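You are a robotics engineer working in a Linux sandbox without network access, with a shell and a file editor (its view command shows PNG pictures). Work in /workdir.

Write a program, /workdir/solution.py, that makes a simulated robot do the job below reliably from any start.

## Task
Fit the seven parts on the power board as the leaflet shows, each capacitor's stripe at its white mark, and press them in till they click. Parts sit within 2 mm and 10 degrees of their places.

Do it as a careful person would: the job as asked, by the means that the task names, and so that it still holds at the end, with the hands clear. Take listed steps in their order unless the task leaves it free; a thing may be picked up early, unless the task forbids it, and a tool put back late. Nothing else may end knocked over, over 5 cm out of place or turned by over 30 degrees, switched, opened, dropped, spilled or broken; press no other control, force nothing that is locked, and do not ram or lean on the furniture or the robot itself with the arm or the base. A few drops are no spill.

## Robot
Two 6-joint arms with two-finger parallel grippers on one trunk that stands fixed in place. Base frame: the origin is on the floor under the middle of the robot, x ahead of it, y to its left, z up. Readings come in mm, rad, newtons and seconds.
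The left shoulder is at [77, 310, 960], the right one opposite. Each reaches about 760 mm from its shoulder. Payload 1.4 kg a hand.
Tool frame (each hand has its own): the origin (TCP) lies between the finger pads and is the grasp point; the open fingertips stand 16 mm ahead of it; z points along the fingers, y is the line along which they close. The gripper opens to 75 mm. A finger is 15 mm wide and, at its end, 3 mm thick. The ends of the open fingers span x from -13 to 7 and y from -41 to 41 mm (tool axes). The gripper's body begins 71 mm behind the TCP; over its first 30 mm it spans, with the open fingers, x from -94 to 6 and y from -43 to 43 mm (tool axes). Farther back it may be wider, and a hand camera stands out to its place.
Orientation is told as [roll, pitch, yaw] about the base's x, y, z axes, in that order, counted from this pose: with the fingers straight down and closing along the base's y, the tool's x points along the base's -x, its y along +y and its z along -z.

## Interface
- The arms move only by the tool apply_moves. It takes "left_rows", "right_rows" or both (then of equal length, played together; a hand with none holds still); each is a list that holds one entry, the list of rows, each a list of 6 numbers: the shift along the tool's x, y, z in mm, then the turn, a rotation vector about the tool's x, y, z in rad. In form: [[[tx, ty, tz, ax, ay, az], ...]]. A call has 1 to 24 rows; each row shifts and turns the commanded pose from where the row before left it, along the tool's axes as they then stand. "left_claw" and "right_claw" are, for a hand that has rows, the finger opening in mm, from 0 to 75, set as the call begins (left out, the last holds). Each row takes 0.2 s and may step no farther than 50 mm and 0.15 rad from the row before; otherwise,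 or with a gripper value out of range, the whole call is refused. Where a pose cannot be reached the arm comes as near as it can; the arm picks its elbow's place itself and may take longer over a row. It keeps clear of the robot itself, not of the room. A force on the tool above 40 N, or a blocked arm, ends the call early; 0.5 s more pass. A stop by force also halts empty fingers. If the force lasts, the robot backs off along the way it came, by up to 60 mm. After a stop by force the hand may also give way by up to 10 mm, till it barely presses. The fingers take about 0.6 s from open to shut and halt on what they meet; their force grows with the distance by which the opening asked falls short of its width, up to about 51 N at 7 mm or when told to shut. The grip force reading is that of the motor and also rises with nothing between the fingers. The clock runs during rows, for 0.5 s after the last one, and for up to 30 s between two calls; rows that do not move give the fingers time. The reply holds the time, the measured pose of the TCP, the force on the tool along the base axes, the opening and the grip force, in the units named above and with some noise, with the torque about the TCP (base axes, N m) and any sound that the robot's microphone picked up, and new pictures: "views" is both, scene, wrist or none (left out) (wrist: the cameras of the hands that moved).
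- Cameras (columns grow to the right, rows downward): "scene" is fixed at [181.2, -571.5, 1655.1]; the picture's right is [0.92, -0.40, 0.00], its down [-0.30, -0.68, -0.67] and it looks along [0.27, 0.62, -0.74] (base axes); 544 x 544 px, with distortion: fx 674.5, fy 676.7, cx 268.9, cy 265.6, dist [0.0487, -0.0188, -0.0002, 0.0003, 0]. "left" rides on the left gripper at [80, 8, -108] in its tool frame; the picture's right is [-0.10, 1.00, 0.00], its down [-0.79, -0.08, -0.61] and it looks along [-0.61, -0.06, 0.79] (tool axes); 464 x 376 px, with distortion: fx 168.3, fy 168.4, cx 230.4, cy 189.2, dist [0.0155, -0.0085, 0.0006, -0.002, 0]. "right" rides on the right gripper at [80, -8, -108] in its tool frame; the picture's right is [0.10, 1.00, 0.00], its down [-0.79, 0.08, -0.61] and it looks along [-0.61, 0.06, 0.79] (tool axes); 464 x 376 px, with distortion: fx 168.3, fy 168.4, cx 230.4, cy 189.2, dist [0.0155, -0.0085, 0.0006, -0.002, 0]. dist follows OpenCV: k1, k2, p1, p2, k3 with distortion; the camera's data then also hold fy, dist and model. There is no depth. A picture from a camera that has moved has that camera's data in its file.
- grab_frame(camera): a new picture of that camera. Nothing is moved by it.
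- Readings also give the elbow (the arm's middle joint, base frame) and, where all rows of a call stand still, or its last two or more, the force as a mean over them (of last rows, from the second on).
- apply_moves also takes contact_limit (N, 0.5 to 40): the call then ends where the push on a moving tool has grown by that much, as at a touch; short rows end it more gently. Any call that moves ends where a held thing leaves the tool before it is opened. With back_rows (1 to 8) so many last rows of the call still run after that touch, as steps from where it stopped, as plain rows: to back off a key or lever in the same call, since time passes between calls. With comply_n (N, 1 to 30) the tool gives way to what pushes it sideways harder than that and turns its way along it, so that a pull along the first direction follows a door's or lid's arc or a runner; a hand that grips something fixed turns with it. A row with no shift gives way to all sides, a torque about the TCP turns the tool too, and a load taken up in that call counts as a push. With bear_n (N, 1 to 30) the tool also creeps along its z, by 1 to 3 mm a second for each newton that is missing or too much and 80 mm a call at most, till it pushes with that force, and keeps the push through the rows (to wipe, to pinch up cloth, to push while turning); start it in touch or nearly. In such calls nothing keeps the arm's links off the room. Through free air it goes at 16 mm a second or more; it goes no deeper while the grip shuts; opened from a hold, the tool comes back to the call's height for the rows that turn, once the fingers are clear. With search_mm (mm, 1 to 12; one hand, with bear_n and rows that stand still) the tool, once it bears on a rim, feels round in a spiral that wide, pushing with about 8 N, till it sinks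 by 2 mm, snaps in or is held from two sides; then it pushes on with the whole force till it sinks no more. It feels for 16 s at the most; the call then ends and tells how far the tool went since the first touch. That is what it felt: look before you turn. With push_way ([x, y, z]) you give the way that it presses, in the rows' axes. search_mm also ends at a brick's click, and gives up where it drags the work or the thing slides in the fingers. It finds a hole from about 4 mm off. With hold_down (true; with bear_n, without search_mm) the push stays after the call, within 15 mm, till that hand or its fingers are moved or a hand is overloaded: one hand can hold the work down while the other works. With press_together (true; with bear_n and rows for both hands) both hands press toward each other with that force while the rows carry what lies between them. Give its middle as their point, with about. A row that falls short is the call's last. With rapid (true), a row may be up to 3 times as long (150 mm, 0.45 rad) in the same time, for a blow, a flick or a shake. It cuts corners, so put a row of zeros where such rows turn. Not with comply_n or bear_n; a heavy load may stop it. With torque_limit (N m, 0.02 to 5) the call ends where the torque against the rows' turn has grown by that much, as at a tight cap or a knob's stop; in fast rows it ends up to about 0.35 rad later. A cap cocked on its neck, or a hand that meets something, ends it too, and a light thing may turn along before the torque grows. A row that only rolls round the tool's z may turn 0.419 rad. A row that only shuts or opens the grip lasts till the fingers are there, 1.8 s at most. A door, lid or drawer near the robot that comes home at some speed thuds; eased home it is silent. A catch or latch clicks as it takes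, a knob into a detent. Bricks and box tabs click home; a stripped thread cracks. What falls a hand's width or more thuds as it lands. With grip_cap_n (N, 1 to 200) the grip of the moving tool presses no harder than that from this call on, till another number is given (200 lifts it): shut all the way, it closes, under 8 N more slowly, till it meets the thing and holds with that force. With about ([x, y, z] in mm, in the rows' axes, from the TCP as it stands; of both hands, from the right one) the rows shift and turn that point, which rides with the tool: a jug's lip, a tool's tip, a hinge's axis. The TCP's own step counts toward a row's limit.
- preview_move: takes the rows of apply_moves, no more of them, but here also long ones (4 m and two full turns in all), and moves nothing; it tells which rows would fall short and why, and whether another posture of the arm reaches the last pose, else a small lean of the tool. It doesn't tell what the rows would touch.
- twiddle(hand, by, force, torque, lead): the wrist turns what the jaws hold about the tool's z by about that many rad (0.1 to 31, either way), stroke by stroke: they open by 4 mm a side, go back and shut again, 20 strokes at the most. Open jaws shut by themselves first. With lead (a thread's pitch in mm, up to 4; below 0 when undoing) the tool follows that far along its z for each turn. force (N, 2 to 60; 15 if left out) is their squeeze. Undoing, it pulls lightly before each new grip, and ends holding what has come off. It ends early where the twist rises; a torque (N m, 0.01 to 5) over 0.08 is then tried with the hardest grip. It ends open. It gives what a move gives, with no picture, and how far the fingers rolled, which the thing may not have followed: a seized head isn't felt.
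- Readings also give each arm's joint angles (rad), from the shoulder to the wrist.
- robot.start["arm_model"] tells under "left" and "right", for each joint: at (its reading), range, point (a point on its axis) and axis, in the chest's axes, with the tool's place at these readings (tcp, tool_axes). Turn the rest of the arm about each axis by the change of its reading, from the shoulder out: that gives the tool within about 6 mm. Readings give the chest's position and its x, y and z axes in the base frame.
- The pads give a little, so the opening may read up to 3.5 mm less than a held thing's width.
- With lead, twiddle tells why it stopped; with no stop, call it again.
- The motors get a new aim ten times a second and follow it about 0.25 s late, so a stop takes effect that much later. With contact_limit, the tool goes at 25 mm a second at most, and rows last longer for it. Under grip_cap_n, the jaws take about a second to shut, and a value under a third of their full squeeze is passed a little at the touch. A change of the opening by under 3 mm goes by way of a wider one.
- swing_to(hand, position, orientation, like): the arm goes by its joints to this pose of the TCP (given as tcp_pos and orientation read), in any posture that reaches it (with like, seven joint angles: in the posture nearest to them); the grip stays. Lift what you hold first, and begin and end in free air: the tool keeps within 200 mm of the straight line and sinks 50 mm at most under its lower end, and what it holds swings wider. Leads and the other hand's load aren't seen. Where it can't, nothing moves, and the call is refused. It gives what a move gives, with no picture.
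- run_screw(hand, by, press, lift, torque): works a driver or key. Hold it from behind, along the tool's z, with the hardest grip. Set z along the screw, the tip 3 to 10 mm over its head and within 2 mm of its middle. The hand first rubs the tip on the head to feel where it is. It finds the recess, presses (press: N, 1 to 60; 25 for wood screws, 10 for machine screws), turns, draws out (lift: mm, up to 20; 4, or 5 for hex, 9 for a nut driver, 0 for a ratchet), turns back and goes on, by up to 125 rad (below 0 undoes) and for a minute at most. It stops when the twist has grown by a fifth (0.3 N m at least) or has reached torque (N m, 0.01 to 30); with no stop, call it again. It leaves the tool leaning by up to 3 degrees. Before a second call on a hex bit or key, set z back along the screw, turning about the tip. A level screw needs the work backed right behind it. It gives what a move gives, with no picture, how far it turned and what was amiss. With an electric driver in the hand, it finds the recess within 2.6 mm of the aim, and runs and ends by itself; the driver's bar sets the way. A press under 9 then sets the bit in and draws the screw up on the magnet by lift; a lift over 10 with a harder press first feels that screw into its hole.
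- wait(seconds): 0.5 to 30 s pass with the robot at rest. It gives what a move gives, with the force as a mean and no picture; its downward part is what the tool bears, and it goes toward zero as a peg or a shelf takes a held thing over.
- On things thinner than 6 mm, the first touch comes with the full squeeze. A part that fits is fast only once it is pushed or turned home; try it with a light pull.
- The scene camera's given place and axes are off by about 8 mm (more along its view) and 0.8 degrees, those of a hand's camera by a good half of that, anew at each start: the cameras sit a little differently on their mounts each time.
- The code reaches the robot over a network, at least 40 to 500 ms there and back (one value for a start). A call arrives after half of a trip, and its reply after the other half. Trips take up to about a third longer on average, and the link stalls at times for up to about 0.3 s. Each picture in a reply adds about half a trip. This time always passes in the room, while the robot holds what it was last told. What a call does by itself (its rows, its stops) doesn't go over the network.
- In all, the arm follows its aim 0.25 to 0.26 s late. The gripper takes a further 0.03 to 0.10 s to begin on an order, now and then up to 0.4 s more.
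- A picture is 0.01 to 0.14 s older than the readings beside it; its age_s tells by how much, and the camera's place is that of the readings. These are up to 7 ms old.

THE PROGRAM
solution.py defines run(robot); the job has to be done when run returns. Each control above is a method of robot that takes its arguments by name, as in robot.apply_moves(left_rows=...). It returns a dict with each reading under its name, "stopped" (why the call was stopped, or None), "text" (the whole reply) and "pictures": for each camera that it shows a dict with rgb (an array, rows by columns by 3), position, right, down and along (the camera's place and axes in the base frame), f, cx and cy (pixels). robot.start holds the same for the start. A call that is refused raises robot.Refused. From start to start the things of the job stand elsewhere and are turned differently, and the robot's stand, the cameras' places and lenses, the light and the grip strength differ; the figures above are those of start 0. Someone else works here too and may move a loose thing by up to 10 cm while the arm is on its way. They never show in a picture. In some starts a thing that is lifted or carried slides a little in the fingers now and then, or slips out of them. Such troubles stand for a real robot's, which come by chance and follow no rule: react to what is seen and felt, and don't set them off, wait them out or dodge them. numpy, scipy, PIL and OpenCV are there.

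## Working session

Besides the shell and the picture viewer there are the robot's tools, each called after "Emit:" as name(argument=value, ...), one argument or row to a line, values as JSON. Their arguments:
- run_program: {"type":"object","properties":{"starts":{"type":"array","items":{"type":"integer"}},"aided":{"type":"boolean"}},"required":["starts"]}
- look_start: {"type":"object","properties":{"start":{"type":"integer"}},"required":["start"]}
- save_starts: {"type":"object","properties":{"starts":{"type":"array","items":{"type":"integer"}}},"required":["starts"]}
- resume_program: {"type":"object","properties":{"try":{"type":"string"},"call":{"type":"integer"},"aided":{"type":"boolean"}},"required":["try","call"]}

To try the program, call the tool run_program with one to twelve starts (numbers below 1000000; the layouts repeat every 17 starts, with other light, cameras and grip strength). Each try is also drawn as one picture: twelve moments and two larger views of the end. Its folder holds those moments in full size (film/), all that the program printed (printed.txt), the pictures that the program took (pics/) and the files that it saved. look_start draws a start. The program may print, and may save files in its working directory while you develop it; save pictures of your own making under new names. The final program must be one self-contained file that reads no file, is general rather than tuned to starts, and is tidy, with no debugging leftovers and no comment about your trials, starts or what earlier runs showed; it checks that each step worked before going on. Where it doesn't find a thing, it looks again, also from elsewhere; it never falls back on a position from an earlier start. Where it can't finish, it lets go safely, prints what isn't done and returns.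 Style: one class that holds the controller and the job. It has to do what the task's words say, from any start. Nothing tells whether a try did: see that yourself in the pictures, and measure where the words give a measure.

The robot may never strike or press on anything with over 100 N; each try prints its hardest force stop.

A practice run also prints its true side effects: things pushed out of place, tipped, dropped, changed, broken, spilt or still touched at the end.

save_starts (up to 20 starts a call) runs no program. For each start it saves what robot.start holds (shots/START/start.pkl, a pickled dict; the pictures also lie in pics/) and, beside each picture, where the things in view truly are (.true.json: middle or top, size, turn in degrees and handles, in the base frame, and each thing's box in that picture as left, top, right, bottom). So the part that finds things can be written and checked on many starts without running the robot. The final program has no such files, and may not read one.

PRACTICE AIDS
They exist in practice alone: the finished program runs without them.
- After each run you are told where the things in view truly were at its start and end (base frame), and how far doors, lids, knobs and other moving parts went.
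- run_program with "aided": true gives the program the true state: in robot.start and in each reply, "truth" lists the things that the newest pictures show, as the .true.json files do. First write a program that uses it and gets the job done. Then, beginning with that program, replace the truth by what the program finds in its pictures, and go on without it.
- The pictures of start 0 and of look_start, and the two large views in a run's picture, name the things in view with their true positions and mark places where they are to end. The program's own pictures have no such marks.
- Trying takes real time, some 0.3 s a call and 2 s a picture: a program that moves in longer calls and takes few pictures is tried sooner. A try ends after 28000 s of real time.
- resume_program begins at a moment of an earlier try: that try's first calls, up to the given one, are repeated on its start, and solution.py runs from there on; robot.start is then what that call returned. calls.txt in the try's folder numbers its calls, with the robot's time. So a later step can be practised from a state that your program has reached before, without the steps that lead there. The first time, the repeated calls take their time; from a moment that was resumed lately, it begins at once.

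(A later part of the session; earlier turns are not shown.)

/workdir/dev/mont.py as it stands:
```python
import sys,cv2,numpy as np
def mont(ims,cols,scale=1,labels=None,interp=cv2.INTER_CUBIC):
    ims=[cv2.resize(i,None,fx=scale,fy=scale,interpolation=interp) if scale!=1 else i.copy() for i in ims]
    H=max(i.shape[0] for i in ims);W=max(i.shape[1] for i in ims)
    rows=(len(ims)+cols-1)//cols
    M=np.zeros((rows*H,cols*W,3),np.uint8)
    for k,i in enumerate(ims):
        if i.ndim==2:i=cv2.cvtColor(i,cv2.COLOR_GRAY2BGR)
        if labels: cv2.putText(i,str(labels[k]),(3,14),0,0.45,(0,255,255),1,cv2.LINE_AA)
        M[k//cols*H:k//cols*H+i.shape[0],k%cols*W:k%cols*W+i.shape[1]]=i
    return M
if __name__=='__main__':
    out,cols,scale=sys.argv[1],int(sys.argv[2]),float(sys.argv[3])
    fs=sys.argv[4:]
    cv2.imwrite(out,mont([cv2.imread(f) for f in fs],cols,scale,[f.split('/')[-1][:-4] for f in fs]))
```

```bash
cd /workdir; cat src/65_survey.py
```

```text
    # ------------------------------------------------------------ the survey of the table

    def own_hand(self, view, rays, grow=2.5, turned=np.eye(4)):
        """Depth at which rays of a view meet its own hand."""
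        eye = self.eye(view.hand) @ turned
        palm = slab("black", (-100, FLAT_X + grow), (-70, 70), (-100, PALM_Z + grow))
        return np.minimum(finger_depth(rays, eye, view.opening, grow), cast([palm], rays, eye)[0])

    def shows_fixtures(self, camera, rays, names):
        """Tells for a camera's rays whether they meet one of these fixtures."""
        hit = np.zeros(rays.shape[:2], bool)
        for box in (self.fixtures[name] for name in names if name in self.fixtures):
            solid = slab("black", *np.c_[-box.half - 1.5, box.half + 1.5])
            hit |= cast([solid], rays, box.back @ camera)[1] >= 0
        return hit

    def shows_blocks(self, camera, rays):
        """Tells for a camera's rays whether they meet a block or come close to it, and whether they do so at its side."""
        hits = np.zeros((3,) + rays.shape[:2], bool)
        for box in (self.fixtures[name] for name in BLOCKS if name in self.fixtures):
            for hit, grow in zip(hits, ((-6, 6), (-2, 2), ((2, -2), (2, -2), (15.9, 0)))):
                hit |= cast([slab("pink", *np.c_[-box.half, box.half] + grow)], rays, box.back @ camera)[1] >= 0
        return hits[0], hits[1] & ~hits[2]

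    def hidden_in(self, view, fixtures=(), loads=()):
        """The pixels of a view that show its own hand, these fixtures or these parts (each a kind and its pose)."""
        rays, camera = view.lens.rays[::2, ::2], self.camera(view)
        hidden = (self.own_hand(view, rays) < np.inf) | self.shows_fixtures(camera, rays, fixtures)
        for kind, frame in loads:
            hidden |= cast(grown(kind, 2.0), rays, inv(frame) @ camera)[1] >= 0
        return cv2.resize(hidden.astype(np.uint8), view.lens.size, interpolation=cv2.INTER_NEAREST) > 0

    def seated(self):
        return [(part.kind, part.pose) for part in self.parts if part.seated]

    def bare_table(self, view):
        share = bare_share(smoothed(view), *self.shows_blocks(self.camera(view), view.lens.rays), 255 / view.white)
        return cv2.morphologyEx(np.float32(share), cv2.MORPH_CLOSE, np.ones((3, 3)))

    def map_holder(self, views):
        """Keeps a picture of the empty board in its holder."""
        maps = [from_above(view.lens, view.on_board, np.dstack([balanced(view), ~self.hidden_in(view)]), HOLDER_X, HOLDER_Y, 0)
                for view in views if view.on_board is not None]
        maps = np.ma.masked_array(maps, np.repeat(np.array(maps)[..., 3:] < 0.99, 4, -1))
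        self.empty_holder = np.float32(np.ma.median(maps, 0).filled(0.2)[..., :3] @ OPPONENT.T)

    def holder_ground(self, image, camera, rays):
        """What an image would show of the empty board and holder, in the light that it shows them in."""
        u, v, _ = on_plane(rays, inv(self.board) @ camera)
        ground = cv2.remap(self.empty_holder, u - HOLDER_X[0].item(), v - HOLDER_Y[0].item(), cv2.INTER_LINEAR,
                           borderMode=cv2.BORDER_REPLICATE)
        return np.float32(ground + spread_over(image - ground, misfit(image - ground) < 0.7, 4))

    def odd_on_holder(self, view):
        image, camera = smoothed(view) @ OPPONENT.T, self.camera(view)
        odd = ramp(misfit(image - self.holder_ground(image, camera, view.lens.rays)), 0.3, 1.0)
        return np.where(self.hidden_in(view, (), self.seated()), 0.3, odd * self.shows_fixtures(camera, view.lens.rays, HOLDER))

    def over_holder(self, points, margin=0.0):
        box = self.fixtures["holder"]
        return box_distance(carry(box.back, points)[..., :2], box.half[:2]) < margin

    def table_maps(self, views, share, heights, hidden_by=()):
        """For each height and view, a map of what share tells for the view's pixels; nan where it isn't seen."""
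        maps = []
        for view in views:
            image = np.dstack([share(view), ~self.hidden_in(view, hidden_by)]).astype(np.float32)
            seen = [from_above(view.lens, self.camera(view), image, MAP_X, MAP_Y, height) for height in heights]
            maps.append([np.where(level[..., 1] > 0.99, level[..., 0], np.nan).astype(np.float16) for level in seen])
        return np.array(maps).swapaxes(0, 1)

    def camera_at(self, hand, place, yaw, pitch, roll=0.0):
        """Motor angles that bring the camera to a place, with the tool turned by these degrees."""
        rotation = tool_pose(place, yaw * DEG, pitch * DEG, roll * DEG)[:3, :3]
        return self.joints_for(hand, pose(rotation, place - rotation @ self.eye(hand)[:3, 3]))

    def look_from(self, hand, q, views):
        self.travel(hand, q, views="wrist")
        views.append(self.look(hand))

    def find_board(self):
        """Looks for the board with both hands, from several places if need be. Gives the views that show it."""
        for back, aside, yaw in ((280, 140, 15), (250, 200, 40), (250, 230, -10)):
            ways = {hand: joint_line(hand, self.joints[hand], self.camera_at(hand, (back, aside * side, 1040), -yaw * side, 18))
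                    for hand, side in SIDE.items()}
            self.drive({hand: self.against_friction(hand, way) for hand, way in ways.items()}, 2, views="wrist")
            views = [self.look(hand) for hand in SIDE]
            for view in views:
                green = mean_seen(self.table_maps([view], board_share, [BOARD_Z])[0]) * (MAP_X < 660) * (abs(MAP_Y) < 260)[:, None]
                for _ in range(3 if not self.sightings else 1):
                    if not self.sightings:
                        spot = best_box(green.astype(np.float32), 130, 85, [0.0])[1][:3, 3]
                        self.board = pose(rot_z(-90 * DEG), (spot[0], spot[1], BOARD_Z))
                        green[norm(map_points() - spot, axis=2) < 70] = 0
                    if self.sight_board(view, 30 if not self.sightings else 60):
                        break
            if self.sightings:
                return views
        raise Mishap("the board isn't to be seen")

    def find_leaflet(self, views):
        """Marks the room that the leaflet takes up: it leans back from the edge where its paper meets the table."""
        paper, teal = (mean_seen(self.table_maps(views, share, [TABLE_Z], HOLDER)[0]) for share in (paper_share, teal_share))
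        evidence = (paper - np.minimum(4 * teal, 1)) * (MAP_X > self.board[0, 3])
        score, edge = best_box(evidence, 420, 16, np.arange(-30, 31, 1.5) * DEG, (24, 0, 16))
        self.log("leaflet", score, edge[:3, 3], turn_of(edge)[2] / DEG)  #DBG
        if score > 0.4:
            self.fixtures["leaflet"] = fixture(edge @ shift(-10) @ pose(rot_y(23 * DEG)) @ shift(80, 0, 150), (80, 214, 155))

    def calibrate_arms(self, views):
        """Shows the board to each hand in postures that differ as much as they can."""
        for hand in SIDE:
            self.park(OTHER[hand])
            aims = [aimed_camera(self.board[:3, 3], *way) for way in itertools.product(
                (150, 210), (30, 45, 60), range(-100, 101, 20), (22, 32), [0], (-35, 0, 35))]
            options = [(q, aim) for aim in aims for q in [self.joints_to_see(hand, aim, 0.12)] if q is not None]
            tried = [self.joints[hand]]
            while options and len(tried) < 14:
                known = sum(seen.hand == hand for seen in self.sightings)
                if known >= 9:
                    break
                if known < 2:
                    options.sort(key=lambda option: -norm(option[0] - tried[-1]))
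                else:
                    options.sort(key=lambda option: norm((option[0] - tried) * (2, 1, 1, 1, 1, 1), axis=1).min()
                                 - 0.35 * abs(option[0] - tried[-1]).max())
                q = self.joints_to_see(hand, options.pop()[1])
                if q is not None and self.gap(hand, q) > (25 if known < 4 else 12) and self.route(hand, q):
                    tried.append(q)
                    if self.attempt(self.look_from, hand, q, views):
                        self.sight_board(views[-1], 30 if known < 4 else 15)
                        self.mark_holder()
            if sum(seen.hand == hand for seen in self.sightings) < 4:
                raise Mishap(f"the {hand} hand's camera doesn't make out the board")

    def mark_holder(self):
        self.fixtures["holder"] = fixture(self.board @ shift(z=-15), (84, 59, 15))
        self.fixtures["tabs"] = fixture(self.board @ shift(z=-27), (108, 13, 3))

    def find_block(self, hand, views):
        """Marks the parts block on a hand's side of the board."""
        pink, teal = (mean_seen(self.table_maps(views, share, [BLOCK_Z], HOLDER)[0]) for share in (pink_share, teal_share))
        evidence = np.minimum(2 * pink, 1) - np.minimum(3 * teal, 1)
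        evidence[(MAP_Y - self.board[1, 3]) * SIDE[hand] < -10] = 0
        yaw = turn_of(best_box(evidence, 200, 56, np.arange(-180, 0, 8) * DEG)[1])[2]
        score, frame = best_box(evidence, 200, 56, yaw + np.arange(-5, 6) * DEG, (6, 6, 6))
        self.log("block", hand, score, frame[:3, 3], turn_of(frame)[2] / DEG)  #DBG
        self.fixtures.pop(hand + " block", None)
        if score > 0.5:
            self.fixtures[hand + " block"] = fixture(frame @ shift(z=8), (28, 100, 8))

    def find_spots(self, views):
        """Places where something lies that isn't known yet, the likeliest first."""
        ground = map_points()
        away = {name: box_distance(carry(box.back, ground)[..., :2], box.half[:2]) for name, box in self.fixtures.items()}
        off_block = np.min([away[name] for name in BLOCKS if name in away] + [np.full(ground.shape[:2], 300.0)], 0)
        weights = np.array([norm(ground - self.camera(view)[:3, 3], axis=2) ** -4 for view in views], np.float32)
        levels = []
        for maps in self.table_maps(views, self.bare_table, [TABLE_Z + 6, BLOCK_Z + 5], BACKDROPS):
            seen = np.isfinite(maps) * weights
            taken = 1 - np.nansum(maps * seen, 0) / (seen.sum(0) + 1e-30)
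            levels.append(np.where(seen.sum(0) > 1.15 * seen.max(0), taken, np.nan))
        taken = np.fmax(np.where(off_block > 0, levels[0], np.nan), levels[1])
        open_table = np.pad((taken < 0.3).astype(np.uint8), 30)
        open_table = cv2.morphologyEx(open_table, cv2.MORPH_CLOSE, np.ones((41, 41)))[30:-30, 30:-30]
        self.open_table |= open_table > 0
        taken = ramp(np.nan_to_num(taken), 0.5, 0.9) * cv2.erode(open_table, np.ones((7, 7)), borderValue=0)
        taken *= np.min([away[name] for name in SURROUNDINGS], 0) > 10
        for part in self.parts:
            if part.pose is not None:
                middle = carry(part.pose, part.kind.middle)
                taken[part_distance(part.kind, carry(inv(part.pose), map_points(middle[2]))) < 6] = 0
        taken = blur(taken.astype(np.float32), 2.2) * np.interp(off_block, (70, 200), (1, 0.6))
        self.taken = taken  #DBG
        return [np.r_[ground[cell][:2], BLOCK_Z + 8 if off_block[cell] < 5 else TABLE_Z + 12] for cell in peaks(taken, 12)]

    def spots_on_holder(self, views):
        """Places on the board and its holder that look otherwise than they did at first, the likeliest first."""
        ground = map_points(BOARD_Z + 8)
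        odd = mean_seen(self.table_maps(views, self.odd_on_holder, [BOARD_Z + 8])[0]) * self.over_holder(ground)
        for kind, frame in self.seated():
            odd[part_distance(kind, carry(inv(frame), ground)) < 3] = 0
        self.odd = odd  #DBG
        return [ground[cell] for cell in peaks(blur(odd, 2.2), 4)]

    def survey(self):
        views = [self.view(hand, self.robot.start["pictures"][hand]) for hand in SIDE]
        first = self.find_board()
        self.mark_holder()
        self.find_leaflet([view for view in first if view.on_board is not None])
        views += first
        with self.keeping_high():
            self.calibrate_arms(views)
        self.find_leaflet(views)
        self.map_holder(views)

    @contextlib.contextmanager
    def keeping_high(self):
        """Keeps the hands above any part that isn't found yet."""
        self.fixtures.update(zip(UNSEEN, (fixture(shift(480, 0, TABLE_Z), (330, 650, 42)), fixture(self.board, (84, 59, 30)))))
        try:
            yield
        finally:
            for name in UNSEEN:
                del self.fixtures[name]

    def table_shot(self, view, centre, radius, step, skip=None):
        """A shot of a place on the table or on the holder, with what would be seen there if it were bare as its ground."""
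        shot, on_holder = make_shot(view, pose(None, view.offset) @ self.camera(view), centre, radius, step), self.over_holder(centre)
        shot.usable &= self.own_hand(view, shot.rays, turned=shot.turned) == np.inf
        backdrop = self.shows_fixtures(shot.camera, shot.rays, BACKDROPS)
        holder = self.shows_fixtures(shot.camera, shot.rays, ["holder"] * bool(on_holder))
        shot.usable &= holder | ~backdrop
        for part in self.parts_near(centre, skip):
            shot.cover = np.minimum(shot.cover, cast(grown(part.kind, 1.5), shot.rays, inv(part.pose) @ shot.camera)[0])
        bare = bare_share(blur(shot.rgb, 0.6), *self.shows_blocks(shot.camera, shot.rays), shot.ceiling) > 0.5
        bare = cv2.distanceTransform(bare.astype(np.uint8), cv2.DIST_L2, 3) > 1.9 / shot.step
        bare = cv2.dilate(bare.astype(np.uint8), np.ones((3, 3))) > 0
        shot.ground = ground_of(shot, bare & shot.usable & ~backdrop & (shot.cover == np.inf))
        if on_holder:
            shot.ground[holder] = self.holder_ground(shot.image, shot.camera, shot.rays)[holder]
        return shot

    def in_plain_sight(self, place, eye):
        """Tells whether the fixtures and the known parts leave a place to be seen from the point eye."""
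        way = unit(eye - place)
        before = place + way * np.arange(12, 90, 4)[:, None]
        behind = place - way * np.linspace(0, (place[2] - TABLE_Z) / max(way[2], 0.2), 5)[:, None]
        backdrops = ["leaflet"] if self.over_holder(place) else BACKDROPS
        gaps = [box_distance(carry(box.back, np.vstack([before, behind]) if name in backdrops else before), box.half) - 3
                for name, box in self.fixtures.items() if name not in UNSEEN]
        gaps += [part_distance(part.kind, carry(inv(part.pose), before)) for part in self.parts_near(place)
                 if norm(carry(part.pose, part.kind.middle) - place) > 12]
        return np.hstack(gaps).min() > 0

    def views_of(self, place, views, count):
        """The views that show a place best, from different sides, each with its direction and distance.

        A view counts as farther off if something is in its way or if the ground glares in it."""
        options = []
        for view in views:
            camera = self.camera(view)
            pixel, local = project(view.lens, camera, place)[0], (place - camera[:3, 3]) @ camera[:3, :3]
            if (in_picture(view.lens, pixel, 15)
                    and self.own_hand(view, np.float32(local[:2] / local[2]).reshape(1, 1, 2), 9)[0, 0] == np.inf):
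                glare = (cv2.getRectSubPix(view.rgb, (41, 41), pixel).max(2) > 245).mean()
                distance = norm(local) * (1 + 2 * glare) * (1 if self.in_plain_sight(place, camera[:3, 3]) else 2.5)
                options.append((view, unit(camera[:3, 3] - place), distance))
        chosen = []
        while options and len(chosen) < count:
            options.sort(key=lambda option: -option[2] * (1 + 1.5 * max([option[1] @ way for _, way, _ in chosen] + [0]) ** 4))
            chosen.append(options.pop())
        return chosen

    def shots_about(self, fits, views, step):
        """Shots that take in all of these guesses at what lies in one place."""
        middles = np.array([carry(fit.pose, fit.kind.middle) for fit in fits])
        radius = max(norm(middle - middles.mean(0)) + fit.kind.radius for middle, fit in zip(middles, fits)) + 2
        return [self.table_shot(view, middles.mean(0), radius, step) for view in views]

    def fit_kinds(self, place, views, kinds, reach, thorough):
        """Fits parts of these kinds to what lies within reach of a place. Gives the fits, the best first."""
        floors = np.array((BOARD_Z - PIN_LENGTH, BOARD_Z, BOARD_Z + 7) if self.over_holder(place)
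                          else (TABLE_Z, BLOCK_Z - PIN_LENGTH, BLOCK_Z))
        shots = [self.table_shot(view, place, reach + 26, SCAN_STEP) for view in views]
        guesses = [guess for kind in kinds if views for guess in lying_guesses(kind, shots, place, reach, floors, thorough)]
        if not guesses:
            return []
        if not thorough:
            guesses = with_rivals(guesses, 8, 0.4)
        coarse = self.shots_about(guesses, views, 1.3)
        fits = with_rivals(polished(guesses, coarse, 0.15, 3), 3, 0.75)
        fine = self.shots_about(fits, views, 0.65)
        self.shots = fine  #DBG
        fits = polished(fits, fine, 0.03, 1.2)
        twins = [Record(kind=fits[0].kind, pose=fits[0].pose @ twin) for twin in fits[0].kind.twins]
        fits += polished(distinct(polished(twins, coarse, 0.15, 3), 2), fine, 0.03, 1.2)
        return distinct([fit for fit in fits if floors[0] - 8 < carry(fit.pose, fit.kind.points)[:, 2].min() < floors[2] + 8], 8)

    def in_line_with(self, fit, view):
        """A copy of a view whose camera is shifted so that it agrees with a fit."""
        view = Record(**vars(view))
        for reach in (7, 2):
            shot = self.table_shot(view, carry(fit.pose, fit.kind.middle), fit.kind.radius + reach + 3, 1.0)
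            shot.slip = 2.5
            view.offset = view.offset - lined_up(fit.kind, fit.pose, shot, reach)
        return view

    def identify(self, place, views, kinds):
        """Finds what lies near a place. Gives the fits, the best first, and the views that they are made to.

        Far from the board the cameras' places are less well known: a poor fit serves to line the views up for a better one."""
        options = self.views_of(place, views, 4)
        views = [view for k, (view, _, distance) in enumerate(options) if k < 2 or distance < 420]
        fits = self.fit_kinds(place, views, kinds, 12.0, False)
        if fits and 0.2 < fits[0].miss < 0.7 and fits[0].cost < -0.3 * fits[0].area:
            lined = [self.in_line_with(fits[0], view) for view in views]
            kinds = {fit.kind.name: fit.kind for fit in fits if fit.cost < 0.7 * fits[0].cost}.values()
            better = self.fit_kinds(carry(fits[0].pose, fits[0].kind.middle), lined, kinds, 6.0, True)
            self.log("  again", [(fit.kind.name, int(fit.cost), round(fit.miss, 2)) for fit in fits[:1] + better[:1]], np.round([view.offset for view in lined]).tolist())  #DBG
            if better and better[0].cost < fits[0].cost:
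                return better, lined
        return fits, views

    def name_spots(self, places, views, least_gain=1.6):
        """Finds out which of the missing parts the views show at these places, the plainest cases first."""
        spots = [Record(place=place, fits=[], neighbours=None) for place in places]
        for (gain, rivalry), spot in itertools.product(((3.5, 0.85), (least_gain, 1.0)), spots):
            missing = self.missing()
            kinds = {part.kind.name: part.kind for part in missing}
            gaps = np.array([part_distance(part.kind, carry(inv(part.pose), spot.place)) for part in self.parts_near(spot.place)])
            if not missing or (gaps < 7).any():
                continue
            if spot.neighbours != (gaps < 45).sum() or any(fit.kind.name not in kinds for fit in spot.fits[:1]):
                spot.neighbours = (gaps < 45).sum()
                spot.fits, spot.views = self.identify(spot.place, views, kinds.values())
                self.log("spot", spot.place, [(fit.kind.name, int(fit.cost), round(fit.miss, 2), int(fit.area)) for fit in spot.fits])  #DBG
            if spot.fits and convincing(spot.fits, gain, rivalry):
                part = next(part for part in missing if part.kind is spot.fits[0].kind)
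                part.pose, part.views = weigh(part, spot.fits).pose, spot.views
                part.fits, part.shots = spot.fits, self.shots  #DBG
                self.log("NAMED", part.kind.name, self.versus(part.kind, part.pose), [int(way.cost) for way in part.ways])  #DBG

    def missing(self):
        return [part for part in self.parts if part.pose is None and not self.holder(part)]

    def holder(self, part):
        return next((hand for hand, held in self.held.items() if held and held.part is part), None)

    def hand_for(self, place):
        return "left" if place[1] > self.board[1, 3] / 2 else "right"

    def look_at(self, hand, places, views, distances=(100, 120, 145, 170), spread=80 * DEG):
        """Takes pictures till each place is seen from within these distances and from sides that far apart."""
        for place in places:
            for _ in range(3):
                sides = [unit(way[:2]) for _, way, distance in self.views_of(place, views, 6) if distance < distances[-1] + 10]
                if any(a @ b < math.cos(spread) for a in sides for b in sides):
                    break

                def cost(eye, whim=self.chance.normal(0, 0.2, 3)):
                    return (norm(eye - place) / 70 + max([abs(unit((eye - place)[:2]) @ side + 0.5) for side in sides] + [0])
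                            + 2 * (not self.in_plain_sight(place, eye)) + whim @ unit(eye - place))

                q = self.viewpoint(hand, place, cost, distances, (40, 52, 64))
                if q is None or any(view.hand == hand and abs(view.q - q).max() < 0.1 for view in views):
                    break
                self.attempt(self.look_from, hand, q, views)

    def look_at_spots(self, hand, views, count=3):
        spots = [place for place in (self.find_spots(views) if views else ()) if self.hand_for(place) == hand]
        if spots:
            self.park(OTHER[hand])
        self.look_at(hand, sorted(spots[:count], key=lambda place: place[0]), views)

    def look_over(self, hand, views):
        """Looks at a hand's side of the table: from above for the block, then closely at what lies there."""
        self.park(OTHER[hand])
        first = len(views)
        self.look_at(hand, [np.array([450, self.board[1, 3] + 210 * SIDE[hand], BLOCK_Z])], views, (240, 290), 50 * DEG)
        if len(views) > first:
            self.find_block(hand, views[first:])
            self.look_at_spots(hand, views, 6)
            self.find_block(hand, views[first:])

    def look_around(self, hand, views):
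        """Looks closely at all of a hand's side of the table."""
        self.park(OTHER[hand])
        places = [(330, 90), (330, 290), (450, 330), (580, 290), (580, 90), (450, 180)]
        self.look_at(hand, [np.array([x, self.board[1, 3] / 2 + y * SIDE[hand], BLOCK_Z]) for x, y in places],
                     views, (150, 200), 50 * DEG)
        self.look_at_spots(hand, views, 5)

    def find_parts(self, hands):
        """Looks ever more widely for the parts that are missing, first on these hands' sides."""
        views = []
        with self.keeping_high():
            for look, least_gain in ((self.look_over, 1.6), (self.look_at_spots, 1.2), (self.look_around, 0.5)):
                known = len(views)
                for hand in hands if self.missing() else ():
                    look(hand, views)
                if len(views) > known:
                    self.name_spots(self.find_spots(views), views, least_gain)

    def search_near(self, hand, place):
        """Looks for the missing parts on the table near a place."""
        views = []
        self.park(OTHER[hand])
        with self.keeping_high():
            self.look_at(hand, [place], views)
            self.look_at_spots(hand, views, 1)
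        if views:
            self.name_spots([place, *self.find_spots(views)], views)

    def search_holder(self, hand, place):
        """Looks for the missing parts on the board and its holder, and then on the table round these."""
        views, middle = [], self.board[:3, 3] + 8 * UP
        with self.keeping_high():
            for looking in (hand, OTHER[hand]):
                self.park(OTHER[looking])
                own = []
                self.look_at(looking, [middle + (0, 25 * SIDE[looking], 0)], own, (120, 145, 170), 50 * DEG)
                views += own
            spots = self.spots_on_holder(views) if views else []
            for spot in spots[:1]:
                self.look_at(self.hand_for(spot), [spot], views, (100, 120))
        if views:
            self.name_spots(spots + [np.r_[place[:2], middle[2]]] * bool(self.over_holder(place)), views)
        for spot in self.find_spots(views)[:2] if views else ():
            if self.missing():
                self.search_near(self.hand_for(spot), spot)

    def find_again(self, part):
        """Looks for a part that isn't in its place: where it was seen last, then on that side, then everywhere."""
        place, part.last_seen = part.last_seen, None
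        if place is None:
            part.searches += 1
            self.forget(list(SIDE))
            place = self.board[:3, 3]
        hand = self.hand_for(place)
        if part.pose is None and not self.over_holder(place):
            self.search_near(hand, np.r_[place[:2], np.clip(place[2], TABLE_Z + 12, BLOCK_Z + 8)])
        if part.pose is None and self.over_holder(place, 90):
            self.search_holder(hand, place)
        if part.pose is None and not part.searches:
            self.find_parts([hand])
        if part.pose is None:
            raise Mishap(f"the {part.kind.name} isn't to be seen")

    def forget(self, hands):
        """Forgets the loose parts on these hands' sides, where something has been moved, and finds them anew."""
        for part in self.parts:
            if part.pose is not None and not part.seated and self.hand_for(part.pose[:3, 3]) in hands:
                part.pose = None
        self.find_parts(hands)
```

```bash
cd /workdir; cat dev/lib.py; cat dev/dbg.py; grep -n "=====\|!!!\|NAMED\|PICK\|PLAN" runs/017_start1753/out.txt | cut -c1-220 | head -80
```

```text
import sys,glob,os
sys.path.insert(0,'/workdir/dev')
_src=''.join(open(f).read() for f in sorted(glob.glob('/workdir/src/*.py')))+open('/workdir/dev/dbg.py').read()
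open('/tmp/lib_src.py','w').write(_src)
exec(compile(_src,'/tmp/lib_src.py','exec'))
from mont import mont
def offline(start,quiet=True):
    f=BoardFitter(Record(start=start))
    f.log=(lambda *a:None) if quiet else print
    return f
def tape(path):
    f=open(path if path.endswith('.pkl') else path+'/tape.pkl','rb');out=[]
    while True:
        try: out.append(pickle.load(f))
        except EOFError: return out
def show(kind,frame,shot,size=200,both=True):
    r=compare(kind,frame,shot,slopes=False);back=inv(OPPONENT).T
    to=lambda a:(255*np.clip(a@back,0,1)[...,::-1]**.8).astype(np.uint8)
    d,u=getattr(r,'drawn',(shot.image,shot.usable));d=to(d);d[~u]=d[~u]//2+np.uint8([0,0,90])
    a=cv2.resize(to(shot.image),(size,size),interpolation=cv2.INTER_CUBIC)
    g=((np.arange(size)+.5)/size*len(shot.rays)-.5-shot.half)/shot.f
    dep,lab=cast(kind.solids,np.dstack(np.meshgrid(g,g)).astype(np.float32),inv(frame)@shot.camera)
    l=np.where(lab<0,-1,lab//FACES*4+np.where(lab%FACES>=14,3,np.minimum(lab%FACES,2)))
    for i,s in enumerate(kind.solids):
        if s.axis is not None: l[l==i*4+2]=i*4+1
    e=(l!=np.roll(l,1,0))|(l!=np.roll(l,1,1));e[::2,::2]=e[1::2,1::2]=False;b=a.copy();b[e]=(0,255,0)
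    return [b,cv2.resize(d,(size,size),interpolation=cv2.INTER_CUBIC)] if both else [b]
KIND={k.name:k for k,_ in LEAFLET}
def as_truth(fit):
    """centre, tilt of a fit in the truth's terms"""
    k=fit.kind;c=carry(fit.pose,(0,0,(k.height-5)/2));return c,np.degrees(np.arccos(np.clip(fit.pose[2,2],-1,1)))
class Replay:
    """plays a tape back to the program, whatever it asks"""
    class Refused(Exception): pass
    def __init__(s,path): s.T=tape(path);s.start=s.T[0][4];s.n=0
    def __getattr__(s,name):
        def call(**k):
            s.n+=1;assert s.T[s.n][1]==name,(s.n,name,s.T[s.n][1]);return s.T[s.n][4]
        return call
RUNS={0:'010_start102',1:'010_start103',2:'011_start121',3:'010_start105',4:'010_start106',5:'010_start107',6:'010_start108',7:'010_start109',8:'010_start110',9:'011_start128',10:'010_start112',11:'010_start113',12:'011_start114',13:'011_start115',14:'011_start116',15:'011_start117',16:'011_start118'}
def rows_of(f,h,k,start):
    F=[start]
    for w in k.get(h+'_rows',[[]])[0]: F.append(F[-1]@twist(np.array(w)))
    return F
def dataset(run):
    """fitter with the run's final calibration, and all its views (with tag, n, truth)"""
    run='/workdir/runs/'+RUNS.get(run,run);T=tape(run);f=offline(T[0][4]);V=[];f.T=T;f.paths={}
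    for n,name,k,tag,r in T:
        if n:
            F={h:rows_of(f,h,k,f.command[h]) for h in SIDE if h+'_rows' in k};f.paths[n]=F
            f.absorb(r,() if r.get('stopped') else {h:[q for q in (inverse(h,x) for x in F[h][1:]) if q is not None] for h in F})
            for h in F: f.command[h]=f.stopped_at(h,F[h]) if r.get('stopped') else F[h][-1]
        for h,p in r.get('pictures',{}).items():
            if h in SIDE: v=f.view(h,p);v.tag=tag;v.n=n;v.truth=r.get('truth');V.append(v)
    c=pickle.load(open(run+'/cal.pkl','rb'));f.unknowns,f.board=c[:2]
    if len(c)>2: f.sightings,f.truth=c[2:4]
    return f,V
def overlay(v,cam,polys,scale=2,col=(0,0,255)):
    im=cv2.resize(v.rgb[...,::-1],None,fx=scale,fy=scale,interpolation=cv2.INTER_CUBIC)
    for P in polys:
        P=np.array(P,float);pts=np.vstack([np.linspace(a,b,40) for a,b in zip(P,np.roll(P,-1,0))])
        for x,y in project(v.lens,cam,pts):
            if x>-900: cv2.circle(im,(int((x+.5)*scale),int((y+.5)*scale)),1,col,-1)
    return im
def ds(L):
    start,V,u,b,s,truth,tr=pickle.load(open(f'/tmp/ds{L}.pkl','rb'));f=offline(start);f.unknowns,f.board,f.sightings,f.truth,f.tr=u,b,s,truth,tr
    for v in V:
        v.lens=f.lens[v.hand];v.white=f.white[v.hand]=white_of(v.rgb,f.white[v.hand])
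    return f,V
def keeps(d):
    f=open(d+'/keep.pkl','rb');out=[]
    while True:
        try: out.append(pickle.load(f))
        except EOFError: return out
def restore(d):
    f=offline(pickle.load(open(d+'/tape.pkl','rb'))[4]);return f
def kshots(f,k):
    """shots of a kept moment: what, clock, unknowns, board, hand, views, before, after, kind"""
    what,clock,f.unknowns,f.board,hand,views,before,after,name=k[:9];kind=KIND[name]
    for v in views: v.lens=f.lens[v.hand]
    if what=='confirm':
        f.mark_holder();return kind,[f.table_shot(v,carry(before,kind.middle),kind.radius+9,.65) for v in views]
    f.held[hand]=Record(part=Record(kind=kind),grip=before);S=[f.hand_shot(hand,v) for v in views];f.held[hand]=None
    return kind,S
def ktiles(f,k,size=170,full=False):
    kind,S=kshots(f,k);out=[]
    for s in S:
        fr=k[7]
        if s.slip>1 and k[0]=='inspect':
            r=refine(kind,fr,[s],lambda F:(apart(kind,F,fr),trusting(*[.02]*3,*[.001]*3)),(1,.5,0));fr=pose(None,r.slips[0])@fr
        t=show(kind,fr,s,size);raw=cv2.resize((255*np.clip(s.rgb,0,1)[...,::-1]**.7).astype(np.uint8),(size,size),interpolation=cv2.INTER_CUBIC)
        cv2.putText(t[0],'%s %d'%(k[0][:4],k[1]),(2,12),0,.45,(0,255,255));out+=[raw,t[0]]+([cv2.resize(s.view.rgb[...,::-1],(size,size))] if full else [])
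    return out
def grid(tiles,n,path='/tmp/a.png'):
    z=np.zeros_like(tiles[0]);tiles=tiles+[z]*(-len(tiles)%n)
    cv2.imwrite(path,np.vstack([np.hstack(tiles[i:i+n]) for i in range(0,len(tiles),n)]))
def state_at(d,clock=None,n=None):
    """fitter (current code) at a moment of a run, with the calibration redone from the tape"""
    T=tape(d);f=offline(T[0][4]);f.T=T;f.V=[];f.paths={}
    for i,name,k,tag,r in T:
        if (n is not None and i>n) or (clock is not None and r.get('clock',0)>clock): break
        if i and 'text' in r and 'left_tcp_pos' in r:
            F={h:rows_of(f,h,k,f.command[h]) for h in SIDE if h+'_rows' in k};f.paths[i]=F
            for h in F: f.claw[h]=k[h+'_claw']
            f.absorb(r,() if r.get('stopped') else {h:[q for q in (inverse(h,x) for x in F[h][1:]) if q is not None] for h in F})
            for h in F: f.command[h]=f.stopped_at(h,F[h]) if r.get('stopped') else F[h][-1]
            if name=='swing_to': f.command[k['hand']]=f.read_pose(k['hand'])
        for h,p in r.get('pictures',{}).items():
            if h in SIDE: v=f.view(h,p);v.n=i;v.clock=r.get('clock');v.truth=r.get('truth');f.V.append(v)
    return f
def recal(f,upto=22):
    """redo the calibration from the first views"""
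    V=f.V[2:upto];f.board=None
    for v in V[:2]:
        if not f.sightings:
            green=mean_seen(f.table_maps([v],board_share,[BOARD_Z])[0])*(MAP_X<660)*(abs(MAP_Y)<260)[:,None]
            s=best_box(green.astype(np.float32),130,85,[0.0])[1][:3,3];f.board=pose(rot_z(-90*DEG),(s[0],s[1],BOARD_Z))
        f.sight_board(v,30 if not f.sightings else 60)
    for i,v in enumerate(V[2:]):
        if v.clock<f.tcal: f.sight_board(v,30 if sum(s.hand==v.hand for s in f.sightings)<4 else 15)
    f.mark_holder()
def run15(s):
    p=f'/tmp/r15_{s}.pkl';d=f'/workdir/runs/015_start{s}';f=state_at(d)
    L=[l.split() for l in open(d+'/out.txt') if 'leaflet' in l];f.tcal=float(L[-1][0])+1
    if os.path.exists(p): f.unknowns,f.board,f.sightings=pickle.load(open(p,'rb'));f.mark_holder()
    else: recal(f,30);pickle.dump((f.unknowns,f.board,f.sightings),open(p,'wb'))
    f.find_leaflet([v for v in f.V if v.clock is not None and v.clock<f.tcal]);return f
def run_at(d,clock):
    """state of a full run at a clock, with the calibration and fixtures that it logged"""
    f=state_at(d,clock);K=keeps(d);k=([k for k in K if k[1]<=clock] or K[:1])[-1];f.unknowns,f.board=dict(k[2]),k[3];f.mark_holder()
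    for l in open(d+'/out.txt'):
        w=l.replace('[',' ').replace(']',' ').split()
        if len(w)>2 and w[0].isdigit() and float(w[0])<=clock+1:
            if w[1]=='leaflet': f.fixtures['leaflet']=fixture(pose(rot_z(float(w[6])*DEG),list(map(float,w[3:6])))@shift(-10)@pose(rot_y(23*DEG))@shift(80,0,150),(80,214,155))
            if w[1]=='block' and float(w[3])>.5: f.fixtures[w[2]+' block']=fixture(pose(rot_z(float(w[7])*DEG),list(map(float,w[4:7])))@shift(z=8),(28,100,8))
    return f
def fit_tiles(fit,shots,size=150):
    out=[]
    for s,sl in zip(shots,fit.slips):
        t=show(fit.kind,pose(None,sl)@fit.pose,s,size);raw=cv2.resize((255*np.clip(s.rgb,0,1)[...,::-1]**.7).astype(np.uint8),(size,size),interpolation=cv2.INTER_CUBIC)
        cv2.putText(t[0],'%d'%s.view.clock,(2,12),0,.45,(0,255,255));out+=[raw,t[0],t[1]]
    return out
def ttell(fit):
    c,t=as_truth(fit);return '%s %d m%.2f a%d %s yaw %.0f tilt %.0f'%(fit.kind.name,fit.cost,fit.miss,fit.area,np.round(c),np.degrees(np.arctan2(fit.pose[1,0],fit.pose[0,0])),t)

import os, pickle, time, threading, sys, json
np.set_printoptions(precision=2, suppress=True, linewidth=220)
def watchdog(seconds):
    t=threading.Timer(seconds,lambda: os._exit(3)); t.daemon=True; t.start()
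def _log(self,*a):
    if not hasattr(self,'_out'): self._out=open('out.txt','w')
    print('%.0f'%self.reply['clock'],*[('%.2f'%x if isinstance(x,(float,np.floating)) else x) for x in a],file=self._out,flush=True)
BoardFitter.log=_log
def deg6(t): return np.asarray(t)*[1,1,1,1/DEG,1/DEG,1/DEG]
def _keep(self,what,*a):
    import copy
    def slim(x):
        if isinstance(x,list): return [slim(y) for y in x]
        if isinstance(x,Record) and hasattr(x,'lens'): x=copy.copy(x);x.lens=None
        return x
    with open('keep.pkl','ab') as o: pickle.dump((what,self.reply['clock'],dict(self.unknowns),self.board,*map(slim,a)),o)
BoardFitter.keep=_keep
def extra(f): return [l for l in f.reply['text'].split('\n') if not l.startswith(('left_','right_','chest','clock','right joints','left joints'))] or ''
ALWAYS=True;LIMIT=1300
def _versus(self,kind,frame):
    """where the truth is against this pose: shift of the centre, yaw and tilt"""
    r=vars(self.robot).get('robot') if isinstance(self.robot,(Record,)) or type(self.robot).__name__=='Tape' else None; exact=r.exact if type(r).__name__=='Fake' else None
    if exact:
        return min((deg6(apart(kind,frame,p@pose(rot_z(s)))) for k,p in exact() if k is kind for s in (0,math.pi)[:1+kind.half_turn]),key=lambda d:norm(d[:3])+norm(d[3:])/20)
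    T=[t for t in self.reply.get('truth') or [] if t['name']==kind.name]
    c=carry(frame,(0,0,(kind.height-5)/2))
    if not T: return ''
    t=min(T,key=lambda t:norm(c-t['centre']))
    return 'vs %s yaw %.0f/%.0f tilt %.0f/%.0f'%(np.round(c-t['centre'],1),np.degrees(np.arctan2(frame[1,0],frame[0,0])),t['yaw'],np.degrees(np.arccos(np.clip(frame[2,2],-1,1))),t['tilt'])
def _safe(self,*a):
    try: return _versus(self,*a)
    except Exception as e: return 'versus? %r'%e
BoardFitter.versus=_safe
26:206 NAMED transformer vs [-9.3  4.1  0.8] yaw -110/-110 tilt 0/0 [0, 134]
28:206 NAMED ring choke  [0]
30:206 NAMED large capacitor vs [-6.6 -0.   0.1] yaw -161/-162 tilt 0/0 [0]
32:206 NAMED heat sink vs [-8.1  3.5  0.9] yaw -172/-173 tilt 91/90 [0]
34:206 NAMED barrel jack vs [-7.  -0.1 -0.2] yaw -156/-157 tilt 92/90 [0, 239]
36:206 NAMED small capacitor vs [-7.1  0.4  1. ] yaw -71/-72 tilt 0/0 [0]
38:206 NAMED small capacitor vs [-7.3  0.2  0.9] yaw 19/18 tilt 0/0 [0, 130]
39:206 ===== barrel jack 79.11
40:206 PICK barrel jack right 12.21 pass 22.00 20.24 [ 0.04 -0.01 -1.  ]
53:334 PLAN barrel jack right 9.15 ('pass', np.float64(13.0), np.float64(23.121118318204307), array([3.03])) 28.68482580879266
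63:376 PLAN barrel jack left 9.85 seat 5.215800868688424
70:392 ===== ring choke 101.82
71:392 PICK ring choke left 8.61 pass 21.40 21.64 [ 0.07 -0.14 -0.99]
80:424 PLAN ring choke left 5.35 ('pass', np.float64(10.0), np.float64(57.566591688967605), array([1.41])) 22.63234179996725
90:476 PLAN ring choke right 1.51 seat 68.81807562620942
111:507 ===== small capacitor 118.50
112:507 PICK small capacitor right 3.64 seat 13.00 43.87 [ 0.19  0.17 -0.97]
122:540 PLAN small capacitor right 2.09 seat 40.45218615610021
134:573 ===== small capacitor 126.03
135:573 PICK small capacitor right 3.31 seat 13.00 50.07 [-0.08  0.25 -0.97]
144:610 PLAN small capacitor right 1.72 seat 49.33472711246631
151:630 ===== transformer 133.30
152:630 PICK transformer left 3.56 seat 30.00 118.70 [ 0.66 -0.24 -0.71]
162:683 PLAN transformer left 2.12 seat 82.36508776617553
169:709 ===== heat sink 144.93
173:743 NAMED heat sink vs [-9.7  2.6  1. ] yaw -173/-173 tilt 90/90 [0]
174:743 !!! no hand gets at the heat sink
179:774 NAMED heat sink vs [-4.3  1.2  2. ] yaw -174/-173 tilt 89/90 [0]
180:774 !!! no hand gets at the heat sink
185:817 NAMED heat sink vs [-10.2   4.4  -0.1] yaw -171/-173 tilt 92/90 [0]
186:817 !!! no hand gets at the heat sink
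187:817 PICK heat sink left 11.21 pass 24.00 30.31 [ 0.11 -0.68 -0.73]
189:844 !!! it isn't clear how the heat sink lies
191:856 NAMED heat sink vs [-8.8  3.7  0.9] yaw -175/-175 tilt 89/90 [0]
201:888 NAMED heat sink vs [-10.5   3.9   2.2] yaw -174/-175 tilt 91/90 [0]
202:888 !!! no hand gets at the heat sink
206:925 NAMED heat sink vs [-10.4   3.9   0.7] yaw -174/-175 tilt 92/90 [0]
207:925 !!! no hand gets at the heat sink
212:962 NAMED heat sink vs [-8.2  4.1  0.8] yaw -174/-175 tilt 92/90 [0]
213:962 !!! no hand gets at the heat sink
219:1103 NAMED heat sink vs [-9.7  2.4  0.8] yaw -174/-175 tilt 90/90 [0]
220:1103 !!! no hand gets at the heat sink
225:1146 NAMED heat sink vs [-8.4  4.3  1.1] yaw -174/-175 tilt 90/90 [0]
226:1146 !!! no hand gets at the heat sink
227:1146 ===== large capacitor 301.15
228:1146 PICK large capacitor right 3.18 seat 22.00 70.85 [ 0.16 -0.48 -0.86]
238:1188 PLAN large capacitor right 1.76 seat 82.92129315708479
```

```bash
cd /workdir; cat src/00_head.py src/20_hand.py | grep -v '^$'
```

```text
"""Fits the seven parts on the power board.
The hands' cameras find the board, whose print also calibrates the arms. Each part is found by fitting
a model of it to the pictures, picked up, passed to the other hand where it lies the wrong way, set
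into its holes and pressed home. Lengths are in mm, angles in rad, poses are 4x4 matrices.
"""
import contextlib
import functools
import itertools
import math
import re
from types import SimpleNamespace as Record
import cv2
import numpy as np
from numpy.linalg import inv, norm
from scipy.spatial import ConvexHull
from scipy.spatial.transform import Rotation
cv2.setNumThreads(1)
DEG = math.pi / 180
UP = np.array([0.0, 0.0, 1.0])
TABLE_Z, BLOCK_Z, BOARD_Z = 760.0, 776.0, 791.0
TRUNK_X = 140.0
# ---------------------------------------------------------------- geometry
def turn(vector):
    return cv2.Rodrigues(np.array(vector, float))[0]
def turn_of(matrix):
    return cv2.Rodrigues(np.ascontiguousarray(matrix[:3, :3]))[0].ravel()
def rot_x(a):
    c, s = math.cos(a), math.sin(a)
    return np.array([[1, 0, 0], [0, c, -s], [0, s, c]])
def rot_y(a):
    c, s = math.cos(a), math.sin(a)
    return np.array([[c, 0, s], [0, 1, 0], [-s, 0, c]])
def rot_z(a):
    c, s = math.cos(a), math.sin(a)
    return np.array([[c, -s, 0], [s, c, 0], [0, 0, 1]])
def pose(rotation=None, place=(0, 0, 0)):
    result = np.eye(4)
    result[:3, 3] = place
    if rotation is not None:
        result[:3, :3] = rotation
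    return result
def shift(x=0.0, y=0.0, z=0.0):
    return pose(None, (x, y, z))
def twist(six):
    return pose(turn(six[3:]), six[:3])
def twist_of(frame):
    return np.r_[frame[:3, 3], turn_of(frame)]
def carry(frame, points):
    """Points, given in a frame or in each of a stack of frames, in the outer frame."""
    if frame.ndim > 2:
        return points @ frame[:, :3, :3].swapaxes(1, 2) + frame[:, None, :3, 3]
    return np.asarray(points) @ frame[:3, :3].T + frame[:3, 3]
def unit(vector):
    return np.asarray(vector) / (norm(vector) + 1e-12)
def turn_between(a, b):
    """The shortest turn that takes direction a to direction b."""
    axis = np.cross(a, b)
    if norm(axis) < 1e-9:
        axis = 1e-12 * np.cross(a, (0.6, 0.8, 0.1))
    return turn(axis / norm(axis) * math.atan2(norm(axis), np.dot(a, b)))
def angle_between(a, b):
    return math.atan2(norm(np.cross(a, b)), np.dot(a, b))
def skew(v):
    return np.array([[0, -v[2], v[1]], [v[2], 0, -v[0]], [-v[1], v[0], 0]])
def line(start, end, step=40.0, angle=0.13):
    """Poses along the straight way from start to end."""
    way, spin = end[:3, 3] - start[:3, 3], turn_of(start[:3, :3].T @ end[:3, :3])
    count = max(1, math.ceil(max(norm(way) / step, norm(spin) / angle)))
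    return [pose(start[:3, :3] @ turn(spin * k / count), start[:3, 3] + way * k / count)
            for k in range(1, count + 1)]
# ---------------------------------------------------------------- the arms
SIDE = {"left": 1, "right": -1}
OTHER = {"left": "right", "right": "left"}
DOWN = np.diag([-1.0, 1.0, -1.0])
ROOT = {hand: np.array([60.0, 300.0 * side, 960.0]) for hand, side in SIDE.items()}
WRIST_TO_TCP = np.array([44.0, 0.0, 166.3])
UPPER_ARM, FOREARM, FOREARM_BEND = 264.0, math.hypot(245, 60), math.atan2(60, 245)
LOWEST = np.array([-2.5, -1.51, 0.39, -1.51, -1.51, -2.035])
HIGHEST = np.array([2.5, 2.03, 3.03, 1.51, 1.51, 2.035])
DEAD_BAND = np.array([0.0043, 0.0135, 0.009, 0.008, 0.007, 0.007])
STIFFNESS = np.array([80, 80, 80, 10, 10, 10]) * 1e3
PLAY = 0.003
# Spread and usual value of an arm's unknowns: joint zeros, sag per N m, play, base pose, camera mount.
SPREAD = np.r_[[0.03] * 6, 1e-5, 3e-4, 8e-4, 2e-3, 2e-3, 2e-3, 1e-3, [4e-4] * 5,
               [2.0] * 3, [0.008] * 3, 4.0, 4.0, 8.0, [0.01] * 3]
USUAL = np.r_[[0] * 6, 0, 5e-4, 1.7e-3, 5.5e-3, 6e-3, 6e-3, -2.8e-3, -5e-4, 0, 0, -7e-4, -8e-4, [0] * 12]
def tool_pose(place, yaw=0.0, pitch=0.0, roll=0.0):
    """The fingers point down, then lean forward by pitch, and the whole is turned by yaw."""
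    return pose(rot_z(yaw) @ rot_y(-pitch) @ rot_x(roll) @ DOWN, place)
def chain(hand, q):
    """A point on each joint's axis, the axes, and the tool's pose."""
    yaw = rot_z(q[0])
    upper, fore, wrist = yaw @ rot_y(q[1]), yaw @ rot_y(q[1] + q[2] - math.pi / 2), yaw @ rot_y(sum(q[1:4]) - math.pi)
    shoulder = ROOT[hand] + 20 * yaw[:, 0]
    elbow = shoulder + UPPER_ARM * upper[:, 2]
    knuckle = elbow + fore @ (245, 0, 60)
    centre = knuckle - 74 * wrist[:, 2]
    tool = wrist @ rot_x(q[4]) @ rot_z(q[5]) @ DOWN
    points = np.array([ROOT[hand], shoulder, elbow, knuckle, centre, centre])
    axes = np.array([UP, yaw[:, 1], yaw[:, 1], yaw[:, 1], wrist[:, 0], -tool[:, 2]])
    return points, axes, pose(tool, centre + tool @ WRIST_TO_TCP)
def forward(hand, q):
    return chain(hand, q)[2]
def solve(hand, frames):
    """The joint angles of a tool pose, or of a stack of them, whatever the joints' stops; nan if it is too far."""
    m = np.moveaxis(frames[..., :3, :3] @ DOWN, (-2, -1), (0, 1))
    x, y, z = np.moveaxis(frames[..., :3, 3] - frames[..., :3, :3] @ WRIST_TO_TCP - ROOT[hand], -1, 0)
    yaw = np.arctan2(y, x)
    ahead, aside = np.cos(yaw) * m[0] + np.sin(yaw) * m[1], np.cos(yaw) * m[1] - np.sin(yaw) * m[0]
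    pitch = np.arctan2(ahead[2], m[2, 2])
    out, high = np.hypot(x, y) + 74 * np.sin(pitch) - 20, z + 74 * np.cos(pitch)
    bend = (out * out + high * high - UPPER_ARM ** 2 - FOREARM ** 2) / (2 * UPPER_ARM * FOREARM)
    bend = np.arccos(np.where(abs(bend) > 1, np.nan, bend))
    lean = np.arctan2(out, high) - np.arctan2(FOREARM * np.sin(bend), UPPER_ARM + FOREARM * np.cos(bend))
    elbow = bend + FOREARM_BEND
    return np.stack([yaw, lean, elbow, pitch + math.pi - lean - elbow,
                     -np.arctan2(aside[2], np.hypot(aside[0], aside[1])), np.arctan2(aside[0], aside[1])], -1)
def leeway(q):
    """How far the joints are from the nearest stop."""
    return np.nan_to_num(np.minimum(q - LOWEST, HIGHEST - q).min(-1), nan=-1.0)
def inverse(hand, frame, margin=0.0):
    """The joint angles of a tool pose; None where the arm can't take it with that margin to its stops."""
    q = solve(hand, frame)
    return q if leeway(q) >= margin else None
def jacobian(hand, q, point):
    """How a point on the tool shifts and how the tool turns with each joint."""
    points, axes, _ = chain(hand, q)
    return np.vstack([np.cross(axes, point - points).T, axes.T])
def gravity_torque(hand, q):
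    points, axes, tool = chain(hand, q)
    masses = np.array([1.4, 1.0, 0.45, 0.35, 0.55]) * 9.81e-3
    centres = np.array([(points[1] + points[2]) / 2, (points[2] + points[3]) / 2, 0.3 * points[3] + 0.7 * points[4],
                        points[4] + 10 * tool[:3, 2], points[4] + tool[:3, :3] @ (8, 0, 75)])
    borne = np.triu(np.ones((6, 6)))[:, 1:] * masses
    lever = borne @ centres - borne.sum(1)[:, None] * points
    return lever[:, 0] * axes[:, 1] - lever[:, 1] * axes[:, 0]
def joint_error(hand, unknowns, q, slack):
    """By how much the links stand off their motors' readings."""
    return unknowns[:6] + unknowns[6:12] * gravity_torque(hand, q) + unknowns[12:18] * slack
def base_error(hand, unknowns):
    return pose(None, ROOT[hand]) @ twist(unknowns[18:24]) @ pose(None, -ROOT[hand])
def true_pose(hand, unknowns, q, slack):
    return base_error(hand, unknowns) @ forward(hand, q + joint_error(hand, unknowns, q, slack))
def joint_line(hand, start, end, step=45.0, angle=0.14):
    """Joint angles along the straight way in joint space, near enough to each other for one row each."""
    count = max(1, math.ceil(abs(end - start).max() / angle))
    while True:
        way = [start + (end - start) * k / count for k in range(count + 1)]
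        frames = [forward(hand, q) for q in way]
        longest = max(max(norm(a[:3, 3] - b[:3, 3]) / step, norm(turn_of(a[:3, :3].T @ b[:3, :3])) / angle)
                      for a, b in zip(frames, frames[1:]))
        if longest <= 1:
            return way[1:]
        count = max(count + 1, int(count * longest))
# ---------------------------------------------------------------- the hand's shape, in its tool frame
TIP_Z, FLAT_X, PALM_Z = 15.5, 6.5, -62.0
FINGER_Z = np.array([PALM_Z, -52, -40, -30, -19, -9, 0, 6, 11, TIP_Z])
FINGER_BACK = np.array([-97, -82, -61, -49, -38, -28.5, -20, -14.5, -10, -5.5])
FINGER_THICK = np.array([23.5, 23.5, 19, 15, 10.5, 7, 4.7, 3.7, 3.2, 2.8])
def outside(*beyond):
    """The distance from a shape, given how far a point lies beyond its bounds in ways square to each other."""
    farthest = functools.reduce(np.maximum, beyond)
    return np.where(farthest > 0, np.sqrt(sum(np.maximum(part, 0) ** 2 for part in beyond)), farthest)
def box_distance(points, half):
    return outside(*(abs(points[..., k]) - half[k] for k in range(len(half))))
def box_points(half, spacing):
    """Points on the faces of a box about the origin."""
    grid = np.array(list(itertools.product(*(np.linspace(-h, h, math.ceil(2 * h / spacing) + 1) for h in half))))
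    return grid[box_distance(grid, np.array(half)) > -1e-6]
def hand_boxes(hand, opening):
    """Middles and half sizes of the palm, the motor, the camera's stalk and the camera."""
    side = SIDE[hand]
    return (np.array([(-45, 0, -82), (-44, 0, -150), (28, 4 * side, -118), (81, 8 * side, -114)], float),
            np.array([(52, max(46, opening / 2 + 24), 20), (29, 29, 50), (45, 9, 7), (15, 12, 15)], float))
def off_pad(x, z):
    """How far a point lies outside the outline of the fingers, seen along the line that they close on."""
    along = np.maximum(np.maximum(z - TIP_Z, PALM_Z - z), (np.interp(z, FINGER_Z, FINGER_BACK) - x) * 0.72)
    return outside(along, x - FLAT_X)
def pad_share(x, z):
    """How well the fingers hold at a point."""
    return np.clip((-off_pad(x, z) - 0.3) / 2.5, 0, 1)
def finger_distance(points, opening, stroke=0.0):
    """Distance of points from the fingers, with the room that each sweeps when it opens by a further stroke."""
    x, y, z = points[..., 0], abs(points[..., 1]) - opening / 2, points[..., 2]
    return outside(off_pad(x, z), np.maximum(-y, (y - stroke - np.interp(z, FINGER_Z, FINGER_THICK)) * 0.95))
def body_distance(points, hand, opening):
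    return np.min([box_distance(points - middle, half) for middle, half in zip(*hand_boxes(hand, opening))], 0)
def hand_distance(points, hand, opening):
    return np.minimum(finger_distance(points, opening), body_distance(points, hand, opening))
def finger_points(opening, stroke=0.0):
    x = FLAT_X + (FINGER_BACK - FLAT_X) * np.array([0, 0.33, 0.67, 1])[:, None, None]
    y = (opening / 2 + (FINGER_THICK + stroke) * np.array([0, 1, 0, 1])[:, None]) * np.array([1, 1, -1, -1])[:, None]
    return np.stack(np.broadcast_arrays(x, y, FINGER_Z), -1).reshape(-1, 3)
@functools.lru_cache(None)
def body_points(hand, opening):
    return np.vstack([middle + box_points(half, 36) for middle, half in zip(*hand_boxes(hand, opening))])
@functools.lru_cache(None)
def hand_points(hand, opening):
    return np.vstack([finger_points(opening), body_points(hand, opening)])
def arm_balls(hand, q):
    """Middles and radii of balls that cover the arm from its shoulder to its wrist."""
    _, shoulder, elbow, knuckle, wrist, _ = chain(hand, q)[0]
    middles = np.vstack([np.linspace(shoulder, elbow, 5), np.linspace(elbow, knuckle, 6)[1:],
                         (knuckle + wrist) / 2, wrist])
    return middles, np.array([55, 50, 50, 50, 62, 58, 52, 48, 46, 48, 48, 44.0])
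```

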